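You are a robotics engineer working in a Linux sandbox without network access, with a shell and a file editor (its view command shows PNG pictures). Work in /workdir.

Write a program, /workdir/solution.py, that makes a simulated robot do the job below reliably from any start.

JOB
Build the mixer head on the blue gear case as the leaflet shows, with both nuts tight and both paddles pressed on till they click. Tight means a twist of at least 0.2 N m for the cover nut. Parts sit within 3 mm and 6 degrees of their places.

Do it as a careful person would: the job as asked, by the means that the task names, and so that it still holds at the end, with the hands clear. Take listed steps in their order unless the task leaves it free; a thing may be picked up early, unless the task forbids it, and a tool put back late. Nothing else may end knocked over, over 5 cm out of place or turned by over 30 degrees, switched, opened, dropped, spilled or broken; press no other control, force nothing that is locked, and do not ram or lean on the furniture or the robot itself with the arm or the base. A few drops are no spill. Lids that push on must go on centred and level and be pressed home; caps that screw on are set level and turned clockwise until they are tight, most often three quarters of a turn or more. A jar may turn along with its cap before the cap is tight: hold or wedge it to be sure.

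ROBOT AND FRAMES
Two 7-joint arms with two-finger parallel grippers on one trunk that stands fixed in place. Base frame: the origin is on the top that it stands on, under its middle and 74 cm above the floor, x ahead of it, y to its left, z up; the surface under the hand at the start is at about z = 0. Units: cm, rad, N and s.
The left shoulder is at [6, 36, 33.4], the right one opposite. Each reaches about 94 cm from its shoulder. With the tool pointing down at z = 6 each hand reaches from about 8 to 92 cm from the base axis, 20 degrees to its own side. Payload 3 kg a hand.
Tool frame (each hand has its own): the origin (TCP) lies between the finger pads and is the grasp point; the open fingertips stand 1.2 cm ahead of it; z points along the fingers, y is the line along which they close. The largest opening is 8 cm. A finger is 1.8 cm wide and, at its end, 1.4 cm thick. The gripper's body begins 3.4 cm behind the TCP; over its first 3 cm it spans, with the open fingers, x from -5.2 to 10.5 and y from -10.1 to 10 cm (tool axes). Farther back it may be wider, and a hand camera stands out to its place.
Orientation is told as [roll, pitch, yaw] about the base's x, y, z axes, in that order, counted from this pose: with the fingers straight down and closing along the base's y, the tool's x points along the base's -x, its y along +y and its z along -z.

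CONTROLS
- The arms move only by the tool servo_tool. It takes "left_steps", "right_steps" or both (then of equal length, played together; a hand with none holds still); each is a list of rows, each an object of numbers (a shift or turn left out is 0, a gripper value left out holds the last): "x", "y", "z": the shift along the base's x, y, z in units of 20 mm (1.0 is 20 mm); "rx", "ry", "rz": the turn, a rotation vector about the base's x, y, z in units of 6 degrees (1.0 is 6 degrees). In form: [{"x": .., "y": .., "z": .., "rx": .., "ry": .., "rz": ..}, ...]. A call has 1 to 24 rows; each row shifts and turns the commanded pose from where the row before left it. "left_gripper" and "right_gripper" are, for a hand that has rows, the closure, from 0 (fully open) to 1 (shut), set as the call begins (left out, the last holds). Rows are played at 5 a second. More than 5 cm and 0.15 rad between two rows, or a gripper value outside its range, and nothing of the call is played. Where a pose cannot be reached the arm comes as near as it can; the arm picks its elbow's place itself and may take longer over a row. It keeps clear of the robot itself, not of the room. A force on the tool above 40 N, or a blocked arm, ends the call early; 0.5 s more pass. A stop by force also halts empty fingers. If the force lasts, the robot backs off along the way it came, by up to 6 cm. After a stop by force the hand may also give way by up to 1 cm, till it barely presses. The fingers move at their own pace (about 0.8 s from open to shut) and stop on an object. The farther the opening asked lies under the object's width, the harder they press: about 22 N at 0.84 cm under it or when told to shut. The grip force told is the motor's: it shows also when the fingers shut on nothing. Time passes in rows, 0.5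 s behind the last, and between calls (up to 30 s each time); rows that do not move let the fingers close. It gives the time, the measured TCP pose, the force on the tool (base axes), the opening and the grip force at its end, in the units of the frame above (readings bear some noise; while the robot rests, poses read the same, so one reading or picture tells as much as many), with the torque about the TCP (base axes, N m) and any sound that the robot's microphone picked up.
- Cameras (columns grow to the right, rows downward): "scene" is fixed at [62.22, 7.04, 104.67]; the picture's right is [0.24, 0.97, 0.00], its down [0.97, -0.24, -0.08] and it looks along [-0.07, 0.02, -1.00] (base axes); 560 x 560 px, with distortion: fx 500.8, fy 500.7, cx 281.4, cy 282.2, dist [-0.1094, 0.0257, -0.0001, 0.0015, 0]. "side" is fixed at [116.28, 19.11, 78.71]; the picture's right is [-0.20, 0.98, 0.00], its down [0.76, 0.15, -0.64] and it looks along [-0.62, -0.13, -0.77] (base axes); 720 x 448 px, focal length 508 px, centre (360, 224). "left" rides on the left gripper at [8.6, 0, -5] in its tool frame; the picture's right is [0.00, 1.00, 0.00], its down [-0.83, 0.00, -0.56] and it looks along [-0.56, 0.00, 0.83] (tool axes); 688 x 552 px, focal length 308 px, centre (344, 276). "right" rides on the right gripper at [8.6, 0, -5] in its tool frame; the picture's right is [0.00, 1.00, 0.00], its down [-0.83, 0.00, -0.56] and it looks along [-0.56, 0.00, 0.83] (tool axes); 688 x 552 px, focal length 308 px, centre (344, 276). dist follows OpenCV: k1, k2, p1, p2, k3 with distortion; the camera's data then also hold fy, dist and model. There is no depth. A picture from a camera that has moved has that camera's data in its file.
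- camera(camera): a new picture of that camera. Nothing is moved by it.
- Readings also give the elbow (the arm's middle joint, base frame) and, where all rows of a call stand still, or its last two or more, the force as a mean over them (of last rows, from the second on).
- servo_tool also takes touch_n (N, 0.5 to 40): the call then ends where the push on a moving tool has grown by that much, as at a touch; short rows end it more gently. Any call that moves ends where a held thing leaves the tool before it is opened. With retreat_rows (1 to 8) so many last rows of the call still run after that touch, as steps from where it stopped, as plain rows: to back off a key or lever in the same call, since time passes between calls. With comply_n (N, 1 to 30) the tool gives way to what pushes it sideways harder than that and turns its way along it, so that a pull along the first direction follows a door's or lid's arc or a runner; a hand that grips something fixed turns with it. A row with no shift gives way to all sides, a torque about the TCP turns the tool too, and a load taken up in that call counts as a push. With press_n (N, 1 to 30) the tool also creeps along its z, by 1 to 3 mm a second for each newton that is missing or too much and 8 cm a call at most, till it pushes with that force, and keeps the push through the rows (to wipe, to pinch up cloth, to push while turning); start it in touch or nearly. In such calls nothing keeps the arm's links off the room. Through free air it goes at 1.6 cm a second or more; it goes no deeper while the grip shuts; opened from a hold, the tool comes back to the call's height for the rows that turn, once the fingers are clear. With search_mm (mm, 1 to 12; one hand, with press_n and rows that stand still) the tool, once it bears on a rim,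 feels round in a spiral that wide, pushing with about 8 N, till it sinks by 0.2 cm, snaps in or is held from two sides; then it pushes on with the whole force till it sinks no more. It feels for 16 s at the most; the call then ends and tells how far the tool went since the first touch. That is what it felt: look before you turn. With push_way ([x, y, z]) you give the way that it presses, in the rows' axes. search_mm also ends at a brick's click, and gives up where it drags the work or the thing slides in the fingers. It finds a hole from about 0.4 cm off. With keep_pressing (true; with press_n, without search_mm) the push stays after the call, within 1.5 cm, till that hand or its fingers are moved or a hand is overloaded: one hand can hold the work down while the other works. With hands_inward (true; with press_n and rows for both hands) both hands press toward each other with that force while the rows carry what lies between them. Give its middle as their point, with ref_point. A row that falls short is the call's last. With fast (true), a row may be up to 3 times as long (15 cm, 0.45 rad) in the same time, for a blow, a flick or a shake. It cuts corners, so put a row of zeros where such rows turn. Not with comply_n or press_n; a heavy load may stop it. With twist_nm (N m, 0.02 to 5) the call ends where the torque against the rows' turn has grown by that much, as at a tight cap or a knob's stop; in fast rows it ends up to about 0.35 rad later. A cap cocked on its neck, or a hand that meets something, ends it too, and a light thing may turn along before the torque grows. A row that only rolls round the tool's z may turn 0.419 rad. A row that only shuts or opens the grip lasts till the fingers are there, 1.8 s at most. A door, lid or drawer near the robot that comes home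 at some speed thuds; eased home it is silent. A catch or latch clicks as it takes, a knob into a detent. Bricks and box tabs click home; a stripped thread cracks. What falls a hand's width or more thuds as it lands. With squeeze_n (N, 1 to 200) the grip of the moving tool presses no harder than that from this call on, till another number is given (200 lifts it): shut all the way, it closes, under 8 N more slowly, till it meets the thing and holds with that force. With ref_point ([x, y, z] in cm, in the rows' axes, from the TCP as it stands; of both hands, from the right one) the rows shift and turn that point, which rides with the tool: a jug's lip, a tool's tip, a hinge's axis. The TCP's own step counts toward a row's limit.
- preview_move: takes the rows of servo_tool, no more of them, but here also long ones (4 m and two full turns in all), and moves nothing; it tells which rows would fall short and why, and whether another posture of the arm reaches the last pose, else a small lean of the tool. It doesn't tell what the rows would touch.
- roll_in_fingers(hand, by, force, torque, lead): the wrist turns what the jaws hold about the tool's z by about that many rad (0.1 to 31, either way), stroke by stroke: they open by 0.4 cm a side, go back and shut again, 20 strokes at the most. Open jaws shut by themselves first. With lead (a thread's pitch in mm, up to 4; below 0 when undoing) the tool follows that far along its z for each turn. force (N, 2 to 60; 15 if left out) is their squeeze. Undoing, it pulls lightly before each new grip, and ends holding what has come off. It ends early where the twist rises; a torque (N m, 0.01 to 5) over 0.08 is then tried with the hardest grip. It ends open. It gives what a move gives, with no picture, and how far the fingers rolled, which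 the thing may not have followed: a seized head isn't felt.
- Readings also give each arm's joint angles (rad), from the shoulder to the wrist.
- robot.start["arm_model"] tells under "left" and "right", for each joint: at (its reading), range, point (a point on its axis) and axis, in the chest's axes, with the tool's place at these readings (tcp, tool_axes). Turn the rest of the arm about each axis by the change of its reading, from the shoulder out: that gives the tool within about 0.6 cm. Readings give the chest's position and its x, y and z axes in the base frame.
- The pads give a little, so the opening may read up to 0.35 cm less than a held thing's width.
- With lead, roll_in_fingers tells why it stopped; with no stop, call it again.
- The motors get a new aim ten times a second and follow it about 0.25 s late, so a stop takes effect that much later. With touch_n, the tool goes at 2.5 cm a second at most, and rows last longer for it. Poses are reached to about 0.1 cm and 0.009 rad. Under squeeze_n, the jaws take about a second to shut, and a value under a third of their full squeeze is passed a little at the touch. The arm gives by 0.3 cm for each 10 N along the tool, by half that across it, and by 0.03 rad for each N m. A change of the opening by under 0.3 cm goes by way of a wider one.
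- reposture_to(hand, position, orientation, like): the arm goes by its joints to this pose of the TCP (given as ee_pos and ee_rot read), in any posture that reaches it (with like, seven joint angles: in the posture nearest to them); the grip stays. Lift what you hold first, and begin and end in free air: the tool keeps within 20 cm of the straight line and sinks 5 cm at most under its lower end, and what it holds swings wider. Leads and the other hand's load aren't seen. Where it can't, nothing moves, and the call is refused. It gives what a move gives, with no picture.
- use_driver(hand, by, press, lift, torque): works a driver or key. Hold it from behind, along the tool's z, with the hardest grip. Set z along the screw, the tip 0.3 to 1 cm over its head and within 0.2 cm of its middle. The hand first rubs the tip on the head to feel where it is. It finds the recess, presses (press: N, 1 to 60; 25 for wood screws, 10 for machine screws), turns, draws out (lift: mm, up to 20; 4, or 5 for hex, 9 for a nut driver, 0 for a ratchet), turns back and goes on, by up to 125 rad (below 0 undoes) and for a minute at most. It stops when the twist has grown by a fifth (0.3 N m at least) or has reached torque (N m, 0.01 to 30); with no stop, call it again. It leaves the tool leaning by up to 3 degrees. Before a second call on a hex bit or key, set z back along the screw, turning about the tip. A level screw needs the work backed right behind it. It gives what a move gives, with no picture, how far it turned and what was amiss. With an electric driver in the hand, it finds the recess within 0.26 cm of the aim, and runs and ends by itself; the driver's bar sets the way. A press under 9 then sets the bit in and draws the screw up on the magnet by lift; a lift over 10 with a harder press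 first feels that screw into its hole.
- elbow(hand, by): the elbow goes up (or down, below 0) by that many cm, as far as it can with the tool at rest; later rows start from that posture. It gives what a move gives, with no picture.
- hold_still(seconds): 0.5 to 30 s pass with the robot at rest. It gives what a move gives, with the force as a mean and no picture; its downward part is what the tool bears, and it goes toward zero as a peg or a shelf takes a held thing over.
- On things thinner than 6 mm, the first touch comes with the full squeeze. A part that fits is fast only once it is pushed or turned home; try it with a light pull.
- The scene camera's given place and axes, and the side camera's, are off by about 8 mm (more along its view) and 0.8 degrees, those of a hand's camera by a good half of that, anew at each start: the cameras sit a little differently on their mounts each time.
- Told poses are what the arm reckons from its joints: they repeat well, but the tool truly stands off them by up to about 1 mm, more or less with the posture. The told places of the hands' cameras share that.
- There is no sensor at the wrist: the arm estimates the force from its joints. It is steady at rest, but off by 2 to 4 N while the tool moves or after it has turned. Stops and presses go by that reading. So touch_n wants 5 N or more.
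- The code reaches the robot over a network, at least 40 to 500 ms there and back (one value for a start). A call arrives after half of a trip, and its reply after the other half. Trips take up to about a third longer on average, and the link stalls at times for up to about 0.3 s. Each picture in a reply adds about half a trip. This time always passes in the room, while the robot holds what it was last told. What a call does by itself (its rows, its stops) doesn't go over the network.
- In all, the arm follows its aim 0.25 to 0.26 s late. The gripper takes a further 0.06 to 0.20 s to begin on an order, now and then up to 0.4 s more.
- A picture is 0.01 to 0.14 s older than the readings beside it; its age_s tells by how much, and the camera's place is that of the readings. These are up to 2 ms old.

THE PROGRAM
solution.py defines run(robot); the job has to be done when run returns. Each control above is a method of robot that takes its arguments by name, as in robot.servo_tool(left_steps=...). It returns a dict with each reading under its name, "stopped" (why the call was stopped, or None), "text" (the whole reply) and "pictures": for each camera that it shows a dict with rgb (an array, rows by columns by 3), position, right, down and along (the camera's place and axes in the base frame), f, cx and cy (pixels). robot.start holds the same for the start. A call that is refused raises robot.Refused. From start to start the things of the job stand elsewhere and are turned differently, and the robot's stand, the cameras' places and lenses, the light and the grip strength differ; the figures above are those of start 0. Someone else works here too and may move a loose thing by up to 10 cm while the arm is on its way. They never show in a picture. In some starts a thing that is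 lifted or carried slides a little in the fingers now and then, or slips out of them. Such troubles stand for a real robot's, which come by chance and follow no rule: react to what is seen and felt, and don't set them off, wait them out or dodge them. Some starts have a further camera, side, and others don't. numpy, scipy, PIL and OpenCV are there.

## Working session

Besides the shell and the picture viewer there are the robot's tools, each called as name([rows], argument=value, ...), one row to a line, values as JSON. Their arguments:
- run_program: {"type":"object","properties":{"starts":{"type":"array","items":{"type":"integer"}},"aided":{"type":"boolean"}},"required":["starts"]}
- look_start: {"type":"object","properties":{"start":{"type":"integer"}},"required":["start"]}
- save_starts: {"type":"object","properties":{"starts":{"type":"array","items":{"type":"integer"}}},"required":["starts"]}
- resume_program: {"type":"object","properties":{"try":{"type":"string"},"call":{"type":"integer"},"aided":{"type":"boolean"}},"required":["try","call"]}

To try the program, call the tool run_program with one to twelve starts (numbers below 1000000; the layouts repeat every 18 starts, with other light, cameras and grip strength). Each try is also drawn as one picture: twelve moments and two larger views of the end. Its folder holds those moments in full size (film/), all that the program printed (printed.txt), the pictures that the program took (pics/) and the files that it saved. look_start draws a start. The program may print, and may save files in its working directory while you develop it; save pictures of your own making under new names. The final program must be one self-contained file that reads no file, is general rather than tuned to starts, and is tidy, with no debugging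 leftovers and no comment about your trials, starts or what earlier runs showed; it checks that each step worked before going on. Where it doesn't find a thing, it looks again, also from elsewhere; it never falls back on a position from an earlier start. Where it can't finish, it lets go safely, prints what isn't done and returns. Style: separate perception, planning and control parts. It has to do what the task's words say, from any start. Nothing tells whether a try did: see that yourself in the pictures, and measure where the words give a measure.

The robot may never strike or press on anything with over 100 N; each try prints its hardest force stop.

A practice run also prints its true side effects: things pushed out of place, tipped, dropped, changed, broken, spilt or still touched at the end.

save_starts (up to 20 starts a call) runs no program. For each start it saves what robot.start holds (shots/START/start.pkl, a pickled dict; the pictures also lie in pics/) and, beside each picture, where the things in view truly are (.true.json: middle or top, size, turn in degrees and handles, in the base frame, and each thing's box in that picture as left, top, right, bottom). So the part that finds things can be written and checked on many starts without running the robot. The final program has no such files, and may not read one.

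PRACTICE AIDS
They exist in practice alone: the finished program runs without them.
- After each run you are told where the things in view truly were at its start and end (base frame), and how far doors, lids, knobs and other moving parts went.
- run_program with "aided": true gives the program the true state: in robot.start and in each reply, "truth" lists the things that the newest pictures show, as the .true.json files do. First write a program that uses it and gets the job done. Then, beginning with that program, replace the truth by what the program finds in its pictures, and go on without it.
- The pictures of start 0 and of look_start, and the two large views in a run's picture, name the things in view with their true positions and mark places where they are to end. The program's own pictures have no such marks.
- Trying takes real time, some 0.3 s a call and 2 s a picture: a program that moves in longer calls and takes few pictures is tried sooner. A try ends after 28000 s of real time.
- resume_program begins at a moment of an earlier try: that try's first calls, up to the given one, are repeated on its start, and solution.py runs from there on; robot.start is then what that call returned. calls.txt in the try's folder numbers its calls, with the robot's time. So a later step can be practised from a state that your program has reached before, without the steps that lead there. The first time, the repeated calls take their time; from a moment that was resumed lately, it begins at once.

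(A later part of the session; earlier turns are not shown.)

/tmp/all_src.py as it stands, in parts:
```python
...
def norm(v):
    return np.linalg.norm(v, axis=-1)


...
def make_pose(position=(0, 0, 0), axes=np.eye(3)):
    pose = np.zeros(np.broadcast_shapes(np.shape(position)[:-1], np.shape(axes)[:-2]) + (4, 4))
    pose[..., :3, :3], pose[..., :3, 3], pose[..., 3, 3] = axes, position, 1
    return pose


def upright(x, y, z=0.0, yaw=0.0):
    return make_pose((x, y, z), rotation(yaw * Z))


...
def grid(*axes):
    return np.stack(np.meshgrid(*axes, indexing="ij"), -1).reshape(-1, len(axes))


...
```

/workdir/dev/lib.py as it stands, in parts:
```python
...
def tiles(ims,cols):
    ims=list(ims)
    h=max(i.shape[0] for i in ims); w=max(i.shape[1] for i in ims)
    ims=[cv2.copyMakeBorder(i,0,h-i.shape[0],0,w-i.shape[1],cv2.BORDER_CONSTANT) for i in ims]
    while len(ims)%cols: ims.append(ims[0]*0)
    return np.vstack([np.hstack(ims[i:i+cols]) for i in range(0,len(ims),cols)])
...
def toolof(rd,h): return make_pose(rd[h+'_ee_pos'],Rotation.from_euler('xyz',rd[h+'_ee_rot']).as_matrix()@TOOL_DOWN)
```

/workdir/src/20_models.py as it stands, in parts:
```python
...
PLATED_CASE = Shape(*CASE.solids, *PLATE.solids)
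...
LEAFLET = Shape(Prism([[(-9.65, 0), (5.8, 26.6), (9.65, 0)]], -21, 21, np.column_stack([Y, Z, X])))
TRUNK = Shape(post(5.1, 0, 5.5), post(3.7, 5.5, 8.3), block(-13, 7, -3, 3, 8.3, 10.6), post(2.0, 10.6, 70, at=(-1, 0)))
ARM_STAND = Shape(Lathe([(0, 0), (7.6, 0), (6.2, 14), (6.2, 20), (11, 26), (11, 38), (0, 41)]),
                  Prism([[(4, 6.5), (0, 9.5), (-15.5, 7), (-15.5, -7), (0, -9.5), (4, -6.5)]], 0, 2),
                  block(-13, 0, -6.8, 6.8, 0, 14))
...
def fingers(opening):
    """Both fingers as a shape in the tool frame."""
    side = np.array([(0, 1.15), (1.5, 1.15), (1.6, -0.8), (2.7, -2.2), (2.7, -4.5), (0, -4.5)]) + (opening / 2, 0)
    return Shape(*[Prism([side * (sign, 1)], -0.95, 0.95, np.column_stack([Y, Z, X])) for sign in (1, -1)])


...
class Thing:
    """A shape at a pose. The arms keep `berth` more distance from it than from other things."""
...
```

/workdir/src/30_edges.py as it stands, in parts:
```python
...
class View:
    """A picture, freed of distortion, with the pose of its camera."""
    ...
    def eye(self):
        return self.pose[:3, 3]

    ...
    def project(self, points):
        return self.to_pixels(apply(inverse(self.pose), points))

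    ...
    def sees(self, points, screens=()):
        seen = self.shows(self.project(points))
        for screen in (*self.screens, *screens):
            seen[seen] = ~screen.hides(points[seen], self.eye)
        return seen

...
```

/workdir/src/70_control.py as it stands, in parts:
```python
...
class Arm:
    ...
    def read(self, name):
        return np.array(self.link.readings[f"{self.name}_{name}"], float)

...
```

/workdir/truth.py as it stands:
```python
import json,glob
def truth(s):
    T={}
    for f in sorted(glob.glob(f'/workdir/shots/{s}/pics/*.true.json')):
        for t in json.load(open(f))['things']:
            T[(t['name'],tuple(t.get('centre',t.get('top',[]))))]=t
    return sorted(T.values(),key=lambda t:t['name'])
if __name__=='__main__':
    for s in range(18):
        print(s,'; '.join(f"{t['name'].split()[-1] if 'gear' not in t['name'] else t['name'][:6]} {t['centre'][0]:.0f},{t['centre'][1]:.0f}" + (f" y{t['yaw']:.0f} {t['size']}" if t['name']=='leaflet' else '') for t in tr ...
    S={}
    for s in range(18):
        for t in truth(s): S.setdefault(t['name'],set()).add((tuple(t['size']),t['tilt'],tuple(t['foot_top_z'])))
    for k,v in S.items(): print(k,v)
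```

run_program(starts=[0,1,2,4,5,6,7,8,9], aided=true)

```text
start 0: the program ran to its end; ended at 145 s after 94 calls; force stops 0; side effects: none; picture: runs/009_start0/film.png
truly, at the start (base frame, cm): sun gear middle [56.6, 16.8, 1.8], turned 18.0 degrees; bronze bush middle [63.0, 18.4, 0.8], turned -138.0 degrees; planet gear middle [77.1, 25.8, 2.8], turned -145.0 degrees; shaft seal middle [36.0, 8.5, 0.5], turned -81.0 degrees; bronze bush middle [67.7, 17.6, 0.8], turned 46.0 degrees; planet gear middle [81.1, 17.3, 2.8], turned 110.0 degrees; shaft seal middle [54.0, -17.9, 0.5], turned -88.0 degrees; sealing ring middle [80.6, 3.0, 0.4], turned -19.0 degrees; gear cover middle [39.8, -3.3, 1.1], turned 180.0 degrees; cover nut middle [54.1, 7.6, 0.9], turned -131.0 degrees; mixing paddle middle [24.5, 13.8, 3.6], turned -143.0 degrees; cover nut middle [31.4, -17.6, 0.9], turned 167.0 degrees; mixing paddle middle [25.6, -2.3, 3.6], turned -2.0 degrees; leaflet middle [63.6, -31.6, 13.3], turned 180.0 degrees
truly, at the end (base frame, cm): sun gear middle [56.6, 16.8, 1.8], turned 18.0 degrees; bronze bush middle [63.0, 18.4, 0.8], turned -138.0 degrees; planet gear middle [77.1, 25.8, 2.8], turned -145.0 degrees; shaft seal middle [36.0, 8.5, 0.5], turned -81.0 degrees; bronze bush middle [67.7, 17.6, 0.8], turned 46.0 degrees; planet gear middle [81.1, 17.3, 2.8], turned 110.0 degrees; shaft seal middle [54.0, -17.9, 0.5], turned -88.0 degrees; sealing ring middle [80.6, 3.0, 0.4], turned -19.0 degrees; gear cover middle [39.8, -3.3, 1.1], turned 180.0 degrees; cover nut middle [54.1, 7.6, 0.9], turned -131.0 degrees; mixing paddle middle [24.5, 13.8, 3.6], turned -143.0 degrees; cover nut middle [31.4, -17.6, 0.9],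 turned 167.0 degrees; mixing paddle middle [25.6, -2.3, 3.6], turned -2.0 degrees
[59.11 -1.94  0.  ] 0.002 [ 63.26 -31.54] [array([ 0.11, -0.05,  0.64]), array([-0.1 , -0.27, -0.57])]
calls 94 pics 27 clock 145.2 real 186 in calls 158

start 1: the program ran to its end; ended at 153 s after 93 calls; force stops 0; side effects: none; picture: runs/009_start1/film.png
truly, at the start (base frame, cm): sun gear middle [85.0, 10.3, 1.8], turned -165.0 degrees; bronze bush middle [67.5, -17.5, 0.8], turned 38.0 degrees; planet gear middle [78.1, -5.1, 2.8], turned 176.0 degrees; shaft seal middle [11.2, 12.3, 0.5], turned 132.0 degrees; bronze bush middle [44.0, 11.9, 0.8], turned -52.0 degrees; planet gear middle [76.6, 2.5, 2.8], turned -39.0 degrees; shaft seal middle [1.7, -8.3, 0.5], turned -46.0 degrees; sealing ring middle [61.8, 13.9, 0.4], turned -63.0 degrees; gear cover middle [26.3, -8.4, 1.1], turned 179.0 degrees; cover nut middle [31.1, 6.3, 0.9], turned 42.0 degrees; mixing paddle middle [22.0, 13.0, 3.6], turned 31.0 degrees; cover nut middle [29.5, 23.4, 0.9], turned -26.0 degrees; mixing paddle middle [37.9, 7.5, 3.6], turned -133.0 degrees; leaflet middle [54.2, -32.6, 13.3], turned -179.0 degrees
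truly, at the end (base frame, cm): sun gear middle [85.0, 10.3, 1.8], turned -165.0 degrees; bronze bush middle [67.5, -17.5, 0.8], turned 38.0 degrees; planet gear middle [78.1, -5.1, 2.8], turned 176.0 degrees; shaft seal middle [11.2, 12.3, 0.5], turned 132.0 degrees; bronze bush middle [44.0, 11.9, 0.8], turned -52.0 degrees; planet gear middle [76.6, 2.5, 2.8], turned -39.0 degrees; shaft seal middle [1.7, -8.3, 0.5], turned -46.0 degrees; sealing ring middle [61.8, 13.9, 0.4], turned -63.0 degrees; gear cover middle [26.3, -8.4, 1.1], turned 179.0 degrees; cover nut middle [31.1, 6.3, 0.9], turned 42.0 degrees; mixing paddle middle [22.0, 13.0, 3.6], turned 31.0 degrees; cover nut middle [29.5, 23.4, 0.9], turned -26.0 degrees; mixing paddle middle [37.9, 7.5, 3.6], turned -133.0 degrees
[48.99 -1.98  0.  ] -0.003 [ 54.35 -32.37] [array([-0.14, -0.51, -0.56]), array([-0.09, -0.27, -0.71])]
calls 93 pics 27 clock 153.2 real 202 in calls 167

start 2: the program ran to its end; ended at 155 s after 89 calls; force stops 0; side effects: none; picture: runs/009_start2/film.png
truly, at the start (base frame, cm): sun gear middle [30.4, -6.0, 1.8], turned 127.0 degrees; bronze bush middle [19.7, -24.3, 0.8], turned 140.0 degrees; planet gear middle [8.2, -7.1, 2.8], turned 161.0 degrees; shaft seal middle [68.0, -20.5, 0.5], turned 148.0 degrees; bronze bush middle [19.6, 1.8, 0.8], turned -89.0 degrees; planet gear middle [20.9, -3.8, 2.8], turned -35.0 degrees; shaft seal middle [57.3, -13.4, 0.5], turned 161.0 degrees; sealing ring middle [7.8, 20.5, 0.4], turned 118.0 degrees; gear cover middle [59.2, 3.5, 1.1], turned -7.0 degrees; cover nut middle [66.0, -10.5, 0.9], turned 3.0 degrees; mixing paddle middle [53.4, -9.7, 3.6], turned -154.0 degrees; cover nut middle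 [56.2, 14.6, 0.9], turned 162.0 degrees; mixing paddle middle [47.9, -16.8, 3.6], turned 113.0 degrees; leaflet middle [43.6, 28.8, 13.3], turned 3.0 degrees; paddle holder middle [76.0, 0.0, 1.2], turned 0.0 degrees
truly, at the end (base frame, cm): sun gear middle [30.4, -6.0, 1.8], turned 127.0 degrees; bronze bush middle [19.7, -24.3, 0.8], turned 140.0 degrees; planet gear middle [8.2, -7.1, 2.8], turned 161.0 degrees; shaft seal middle [68.0, -20.5, 0.5], turned 148.0 degrees; bronze bush middle [19.6, 1.8, 0.8], turned -89.0 degrees; planet gear middle [20.9, -3.8, 2.8], turned -35.0 degrees; shaft seal middle [57.3, -13.4, 0.5], turned 161.0 degrees; sealing ring middle [7.8, 20.5, 0.4], turned 118.0 degrees; gear cover middle [59.2, 3.5, 1.1], turned -7.0 degrees; cover nut middle [66.0, -10.5, 0.9], turned 3.0 degrees; mixing paddle middle [53.4, -9.7, 3.6], turned -154.0 degrees; cover nut middle [56.2, 14.6, 0.9], turned 162.0 degrees; mixing paddle middle [47.9, -16.8, 3.6], turned 113.0 degrees
[40.9   2.04  0.  ] -0.0 [43.64 28.61] [array([ 0.11,  0.02, -0.31]), array([-0.1 , -0.94, -0.  ])]
calls 89 pics 26 clock 154.5 real 206 in calls 173

start 4: the program ran to its end; ended at 134 s after 87 calls; force stops 0; side effects: none; picture: runs/009_start4/film.png
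truly, at the start (base frame, cm): sun gear middle [81.3, 2.7, 1.8], turned 102.0 degrees; bronze bush middle [49.2, 19.0, 0.8], turned 167.0 degrees; planet gear middle [93.4, 18.2, 2.8], turned -179.0 degrees; shaft seal middle [38.4, 20.8, 0.5], turned 99.0 degrees; bronze bush middle [71.1, -5.7, 0.8], turned 126.0 degrees; planet gear middle [68.9, 14.5, 2.8], turned 15.0 degrees; shaft seal middle [28.4, -11.1, 0.5], turned 94.0 degrees; sealing ring middle [84.3, -26.4, 0.4], turned -11.0 degrees; gear cover middle [40.6, -8.2, 1.1], turned -92.0 degrees; cover nut middle [49.8, 5.5, 0.9], turned 27.0 degrees; mixing paddle middle [16.3, 11.1, 3.6], turned -95.0 degrees; cover nut middle [28.1, -0.7, 0.9], turned -177.0 degrees; mixing paddle middle [21.2, 5.3, 4.8], turned -160.0 degrees; leaflet middle [48.6, -26.8, 13.3], turned 179.0 degrees
truly, at the end (base frame, cm): sun gear middle [81.3, 2.7, 1.8], turned 102.0 degrees; bronze bush middle [49.2, 19.0, 0.8], turned 167.0 degrees; planet gear middle [93.4, 18.2, 2.8], turned -179.0 degrees; shaft seal middle [38.4, 20.8, 0.5], turned 99.0 degrees; bronze bush middle [71.1, -5.7, 0.8], turned 126.0 degrees; planet gear middle [68.9, 14.5, 2.8], turned 15.0 degrees; shaft seal middle [28.4, -11.1, 0.5], turned 94.0 degrees; sealing ring middle [84.3, -26.4, 0.4], turned -11.0 degrees; gear cover middle [40.6, -8.2, 1.1], turned -92.0 degrees; cover nut middle [49.8, 5.5, 0.9], turned 27.0 degrees; mixing paddle middle [16.3, 11.1, 3.6], turned -95.0 degrees; cover nut middle [28.1, -0.7, 0.9], turned -177.0 degrees; mixing paddle middle [21.2, 5.3, 4.8], turned -160.0 degrees
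[58.99 -2.08  0.  ] -0.002 [ 48.51 -26.82] [array([ 0.43, -0.56,  0.21]), array([-0.18, -0.16, -0.56])]
calls 87 pics 26 clock 133.5 real 171 in calls 146

start 5: the program ran to its end; ended at 138 s after 89 calls; force stops 0; side effects: none; picture: runs/009_start5/film.png
truly, at the start (base frame, cm): sun gear middle [31.9, -11.2, 1.8], turned -18.0 degrees; bronze bush middle [40.8, -12.4, 0.8], turned 46.0 degrees; planet gear middle [7.6, -4.9, 2.8], turned 111.0 degrees; shaft seal middle [75.4, -11.9, 0.5], turned -140.0 degrees; bronze bush middle [21.8, -15.6, 0.8], turned -157.0 degrees; planet gear middle [25.3, -9.9, 2.8], turned 70.0 degrees; shaft seal middle [46.9, -17.2, 0.5], turned -39.0 degrees; sealing ring middle [15.6, 13.8, 0.4], turned -156.0 degrees; gear cover middle [62.9, 2.9, 1.1], turned 48.0 degrees; cover nut middle [38.6, -17.4, 0.9], turned 91.0 degrees; mixing paddle middle [86.0, 5.1, 3.6], turned -84.0 degrees; cover nut middle [65.1, -16.0, 0.9], turned 92.0 degrees; mixing paddle middle [57.1, -11.0, 3.6], turned -132.0 degrees; leaflet middle [48.9, 31.1, 13.3], turned -5.0 degrees; paddle holder middle [81.0, 0.0, 1.2], turned 0.0 degrees
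truly, at the end (base frame, cm): sun gear middle [31.9, -11.2, 1.8], turned -18.0 degrees; bronze bush middle [40.8, -12.4, 0.8], turned 46.0 degrees; planet gear middle [7.6, -4.9, 2.8], turned 111.0 degrees; shaft seal middle [75.4, -11.9, 0.5], turned -140.0 degrees; bronze bush middle [21.8, -15.6, 0.8], turned -157.0 degrees; planet gear middle [25.3, -9.9, 2.8], turned 70.0 degrees; shaft seal middle [46.9, -17.2, 0.5], turned -39.0 degrees; sealing ring middle [15.6, 13.8, 0.4], turned -156.0 degrees; gear cover middle [62.9, 2.9, 1.1], turned 48.0 degrees; cover nut middle [38.6, -17.4, 0.9], turned 91.0 degrees; mixing paddle middle [86.0, 5.1, 3.6], turned -84.0 degrees; cover nut middle [65.1, -16.0, 0.9], turned 92.0 degrees; mixing paddle middle [57.1, -11.0, 3.6], turned -132.0 degrees
[46.06  1.84  0.  ] -0.006 [49.2  30.89] [array([-0.08,  0.4 ,  0.25]), array([ 0.05, -0.5 , -0.65])]
calls 89 pics 27 clock 137.6 real 185 in calls 161

start 6: the program ran to its end; ended at 132 s after 93 calls; force stops 0; side effects: none; picture: runs/009_start6/film.png
truly, at the start (base frame, cm): sun gear middle [53.7, -14.8, 1.8], turned 116.0 degrees; bronze bush middle [62.4, 12.0, 0.8], turned 175.0 degrees; planet gear middle [81.6, 18.1, 2.8], turned -125.0 degrees; shaft seal middle [38.1, -16.3, 0.5], turned 9.0 degrees; bronze bush middle [57.2, 14.0, 0.8], turned 69.0 degrees; planet gear middle [72.5, 6.3, 2.8], turned 60.0 degrees; shaft seal middle [62.1, 3.8, 0.5], turned 89.0 degrees; sealing ring middle [83.5, -0.7, 0.4], turned 3.0 degrees; gear cover middle [26.0, -12.8, 1.1], turned 178.0 degrees; cover nut middle [30.3, 19.1, 0.9], turned -67.0 degrees; mixing paddle middle [7.8, -17.4, 3.6], turned 91.0 degrees; cover nut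 middle [36.8, 4.1, 0.9], turned 33.0 degrees; mixing paddle middle [28.1, 6.0, 3.6], turned 106.0 degrees; leaflet middle [51.0, -32.7, 13.3], turned 179.0 degrees
truly, at the end (base frame, cm): sun gear middle [53.7, -14.8, 1.8], turned 116.0 degrees; bronze bush middle [62.4, 12.0, 0.8], turned 175.0 degrees; planet gear middle [81.6, 18.1, 2.8], turned -125.0 degrees; shaft seal middle [38.1, -16.3, 0.5], turned 9.0 degrees; bronze bush middle [57.2, 14.0, 0.8], turned 69.0 degrees; planet gear middle [72.5, 6.3, 2.8], turned 60.0 degrees; shaft seal middle [62.1, 3.8, 0.5], turned 89.0 degrees; sealing ring middle [83.5, -0.7, 0.4], turned 3.0 degrees; gear cover middle [26.0, -12.8, 1.1], turned 178.0 degrees; cover nut middle [30.3, 19.1, 0.9], turned -67.0 degrees; mixing paddle middle [7.8, -17.4, 3.6], turned 91.0 degrees; cover nut middle [36.8, 4.1, 0.9], turned 33.0 degrees; mixing paddle middle [28.1, 6.0, 3.6], turned 106.0 degrees
[49.04 -1.87  0.  ] 0.0 [ 51.1  -32.24] [array([-0.08,  0.05, -0.88]), array([-0.19, -0.12, -0.69])]
calls 93 pics 27 clock 132.0 real 186 in calls 154

start 7: the program ran to its end; ended at 134 s after 92 calls; force stops 0; side effects: none; picture: runs/009_start7/film.png
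truly, at the start (base frame, cm): sun gear middle [48.4, -14.4, 1.8], turned -168.0 degrees; bronze bush middle [34.4, 8.7, 0.8], turned 21.0 degrees; planet gear middle [44.0, -25.4, 2.8], turned -43.0 degrees; shaft seal middle [68.1, -22.0, 0.5], turned 55.0 degrees; bronze bush middle [42.1, 14.9, 0.8], turned 66.0 degrees; planet gear middle [32.1, -4.9, 2.8], turned 11.0 degrees; shaft seal middle [60.7, -15.7, 0.5], turned 8.0 degrees; sealing ring middle [17.6, 11.0, 0.4], turned -48.0 degrees; gear cover middle [68.4, 11.1, 1.1], turned 128.0 degrees; cover nut middle [52.8, -8.8, 0.9], turned -168.0 degrees; mixing paddle middle [55.0, -15.9, 3.6], turned -116.0 degrees; cover nut middle [68.0, -1.8, 0.9], turned -32.0 degrees; mixing paddle middle [77.9, -15.5, 3.6], turned -29.0 degrees; leaflet middle [54.9, 33.4, 13.3], turned 0.0 degrees
truly, at the end (base frame, cm): sun gear middle [48.4, -14.4, 1.8], turned -168.0 degrees; bronze bush middle [34.4, 8.7, 0.8], turned 21.0 degrees; planet gear middle [44.0, -25.4, 2.8], turned -43.0 degrees; shaft seal middle [68.1, -22.0, 0.5], turned 55.0 degrees; bronze bush middle [42.1, 14.9, 0.8], turned 66.0 degrees; planet gear middle [32.1, -4.9, 2.8], turned 11.0 degrees; shaft seal middle [60.7, -15.7, 0.5], turned 8.0 degrees; sealing ring middle [17.6, 11.0, 0.4], turned -48.0 degrees; gear cover middle [68.4, 11.1, 1.1], turned 128.0 degrees; cover nut middle [52.8, -8.8, 0.9], turned -168.0 degrees; mixing paddle middle [55.0, -15.9, 3.6], turned -116.0 degrees; cover nut middle [68.0, -1.8, 0.9], turned -32.0 degrees; mixing paddle middle [77.9, -15.5, 3.6], turned -29.0 degrees
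[51.13  2.05  0.  ] 0.004 [54.73 33.57] [array([ 0.06, -0.35, -1.16]), array([0.15, 0.08, 0.3 ])]
calls 92 pics 27 clock 134.3 real 193 in calls 158

start 8: the program ran to its end; ended at 142 s after 87 calls; force stops 0; side effects: none; picture: runs/009_start8/film.png
truly, at the start (base frame, cm): sun gear middle [7.1, -11.4, 1.8], turned -98.0 degrees; bronze bush middle [25.0, 5.8, 0.8], turned -54.0 degrees; planet gear middle [20.3, -5.5, 2.8], turned 137.0 degrees; shaft seal middle [60.0, -5.9, 0.5], turned -147.0 degrees; bronze bush middle [46.0, -10.3, 0.8], turned -10.0 degrees; planet gear middle [29.0, 14.3, 2.8], turned 29.0 degrees; shaft seal middle [81.7, 3.0, 0.5], turned 45.0 degrees; sealing ring middle [15.7, 19.3, 0.4], turned 22.0 degrees; gear cover middle [58.6, 5.8, 1.1], turned 78.0 degrees; cover nut middle [67.3, -20.2, 0.9], turned 90.0 degrees; mixing paddle middle [76.6, 9.4, 3.6], turned 58.0 degrees; cover nut middle [57.9, -16.7, 0.9], turned 78.0 degrees; mixing paddle middle [65.8, -4.1, 0.9], turned -125.0 degrees; leaflet middle [47.2, 29.1, 13.3], turned 2.0 degrees; paddle holder middle [76.2, -8.0, 1.2], turned -14.0 degrees
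truly, at the end (base frame, cm): sun gear middle [7.1, -11.4, 1.8], turned -98.0 degrees; bronze bush middle [25.0, 5.8, 0.8], turned -54.0 degrees; planet gear middle [20.3, -5.5, 2.8], turned 137.0 degrees; shaft seal middle [60.0, -5.9, 0.5], turned -147.0 degrees; bronze bush middle [46.0, -10.3, 0.8], turned -10.0 degrees; planet gear middle [29.0, 14.3, 2.8], turned 29.0 degrees; shaft seal middle [81.7, 3.0, 0.5], turned 45.0 degrees; sealing ring middle [15.7, 19.3, 0.4], turned 22.0 degrees; gear cover middle [58.6, 5.8, 1.1], turned 78.0 degrees; cover nut middle [67.3, -20.2, 0.9], turned 90.0 degrees; mixing paddle middle [76.6, 9.4, 3.6], turned 58.0 degrees; cover nut middle [57.9, -16.7, 0.9], turned 78.0 degrees; mixing paddle middle [65.8, -4.1, 0.9], turned -125.0 degrees
[41.01  2.16  0.  ] 0.003 [47.6 29. ] [array([ 0.12, -0.26,  0.23]), array([0.41, 0.29, 0.39])]
calls 87 pics 26 clock 141.8 real 186 in calls 160

start 9: the program ran to its end; ended at 132 s after 90 calls; force stops 0; side effects: none; picture: runs/009_start9/film.png
truly, at the start (base frame, cm): sun gear middle [40.5, 15.8, 1.8], turned 47.0 degrees; bronze bush middle [35.1, -6.4, 0.8], turned 144.0 degrees; planet gear middle [36.0, -0.6, 2.8], turned -93.0 degrees; shaft seal middle [50.6, 13.5, 0.5], turned -145.0 degrees; bronze bush middle [20.7, -11.9, 0.8], turned 86.0 degrees; planet gear middle [35.5, -13.3, 2.8], turned 72.0 degrees; shaft seal middle [57.3, -10.4, 0.5], turned 118.0 degrees; sealing ring middle [16.7, 11.5, 0.4], turned 90.0 degrees; gear cover middle [68.5, 4.3, 1.1], turned -178.0 degrees; cover nut middle [76.7, -14.4, 0.9], turned 102.0 degrees; mixing paddle middle [86.4, 22.1, 3.6], turned 29.0 degrees; cover nut middle [48.4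, -11.5, 0.9], turned -105.0 degrees; mixing paddle middle [65.1, -6.7, 3.6], turned -179.0 degrees; leaflet middle [47.7, 32.3, 13.3], turned -2.0 degrees; paddle holder middle [84.3, 13.0, 1.2], turned -35.0 degrees
truly, at the end (base frame, cm): sun gear middle [40.5, 15.8, 1.8], turned 47.0 degrees; bronze bush middle [35.1, -6.4, 0.8], turned 144.0 degrees; planet gear middle [36.0, -0.6, 2.8], turned -93.0 degrees; shaft seal middle [50.6, 13.5, 0.5], turned -145.0 degrees; bronze bush middle [20.7, -11.9, 0.8], turned 86.0 degrees; planet gear middle [35.5, -13.3, 2.8], turned 72.0 degrees; shaft seal middle [57.3, -10.4, 0.5], turned 118.0 degrees; sealing ring middle [16.7, 11.5, 0.4], turned 90.0 degrees; gear cover middle [68.5, 4.3, 1.1], turned -178.0 degrees; cover nut middle [76.7, -14.4, 0.9], turned 102.0 degrees; mixing paddle middle [86.4, 22.1, 3.6], turned 29.0 degrees; cover nut middle [48.4, -11.5, 0.9], turned -105.0 degrees; mixing paddle middle [65.1, -6.7, 3.6], turned -179.0 degrees; leaflet middle [47.7, 32.3, 13.3], turned -2.0 degrees
[51.06  1.87  0.  ] -3.139 [47.79 32.21] [array([ 0.04, -0.55,  0.35]), array([-0.01, -0.21,  0.51])]
calls 90 pics 27 clock 131.6 real 177 in calls 151
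```

```bash
du -sh /workdir/runs; df -h /workdir | tail -1
```

```text
540M	/workdir/runs
/dev/vda        252G  2.1G   80G   3% /
```

```bash
cd /workdir && cat >> dev/lib.py <<'E'
def loadlog(run):
    return pickle.load(open(glob.glob(f'/workdir/runs/{run}/log.pkl')[0],'rb'))
def viewof(L,e):
    (c,p),=e['pictures'].items(); v=View({**p,'rgb':cv2.imdecode(p['rgb'],1)}); v.cam=c; v.rd=e['readings']; v.where=e['where']; v.truth=e['truth']
    v.pose=v.told@L.get('mounts',{}).get(c,np.eye(4))
    if c in('left','right'):
        v.tool=toolof(v.rd,c); v.screens=[Thing(fingers(round(v.rd[c+'_gripper_width'],1)),v.tool)]
    return v
def surveyed(s):
    L=loadlog(f'00[89]_start{s}' if isinstance(s,int) else s); V=[viewof(L,e) for e in L['log'] if e['pictures'] and 'get_to_know' in e['where']]
    fx=[Thing(TRUNK,make_pose(),.2),Thing(ARM_STAND,upright(6,36),.2),Thing(ARM_STAND,upright(6,-36),.2),Thing(PLATED_CASE,L['case']),Thing(LEAFLET,L['leaflet'],1.5)]
    return L,V,fx
E
cat > dev/t5.py <<'E'
exec(open('/workdir/dev/lib.py').read())
out=[]
for s in (3,4,8):
    L,V,fx=surveyed(s); t=time.time()
    xs,ys=np.arange(-4,102,.25),np.arange(-40,40,.25)+L['case'][1,3]
    P=grid(xs,ys,[.9]); Pc=grid(xs[2::4],ys[2::4],[.9]); sh=(len(xs),len(ys))
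    num=np.zeros(sh); den=np.zeros(sh); col=np.zeros(sh+(3,)); cnt=np.zeros(sh)
    for v in V[1:]:
        ok=v.sees(Pc,fx)&(norm(Pc-v.eye)<48)
        ok=cv2.resize(cv2.erode(ok.reshape(sh[0]//4,-1).astype(np.uint8),np.ones((3,3))),sh[::-1],interpolation=cv2.INTER_NEAREST)
        px=v.project(P).reshape(*sh,2).astype(np.float32)
        b=cv2.GaussianBlur(cv2.remap(cv2.dilate(v.busy,np.ones((3,3))),px,None,cv2.INTER_LINEAR),(0,0),1.2)
        w=ok/norm(P-v.eye).reshape(sh)**2
        num+=w*np.log(b+.03); den+=w; cnt+=ok
        col+=w[...,None]*cv2.remap(v.rgb,px,None,cv2.INTER_LINEAR)
    B=np.exp(num/(den+1e-12))*(den>0); print(time.time()-t,[round(v.faint,1) for v in V[::4]])
    out+=[(col/(den[...,None]+1e-12))[...,::-1].astype(np.uint8),np.dstack([np.clip(B*255,0,255)]*2+[np.clip(B*255+60*(cnt<2),0,255)]).astype(np.uint8)]
cv2.imwrite('/workdir/v/a.png',cv2.resize(tiles([o.transpose(1,0,2)[::-1] for o in out[::2]+out[1::2]],3),None,fx=1.4,fy=1.4))
E
python3 dev/t5.py
```

```text
1.2040691375732422 [3.3, 2.0, 2.0, 2.0, 2.0, 2.0, 2.0]
0.9640483856201172 [2.3, 2.0, 2.0, 2.0, 2.8, 2.8, 3.1]
0.9889407157897949 [2.1, 2.0, 2.0, 2.0, 2.0, 2.0, 2.0]
```

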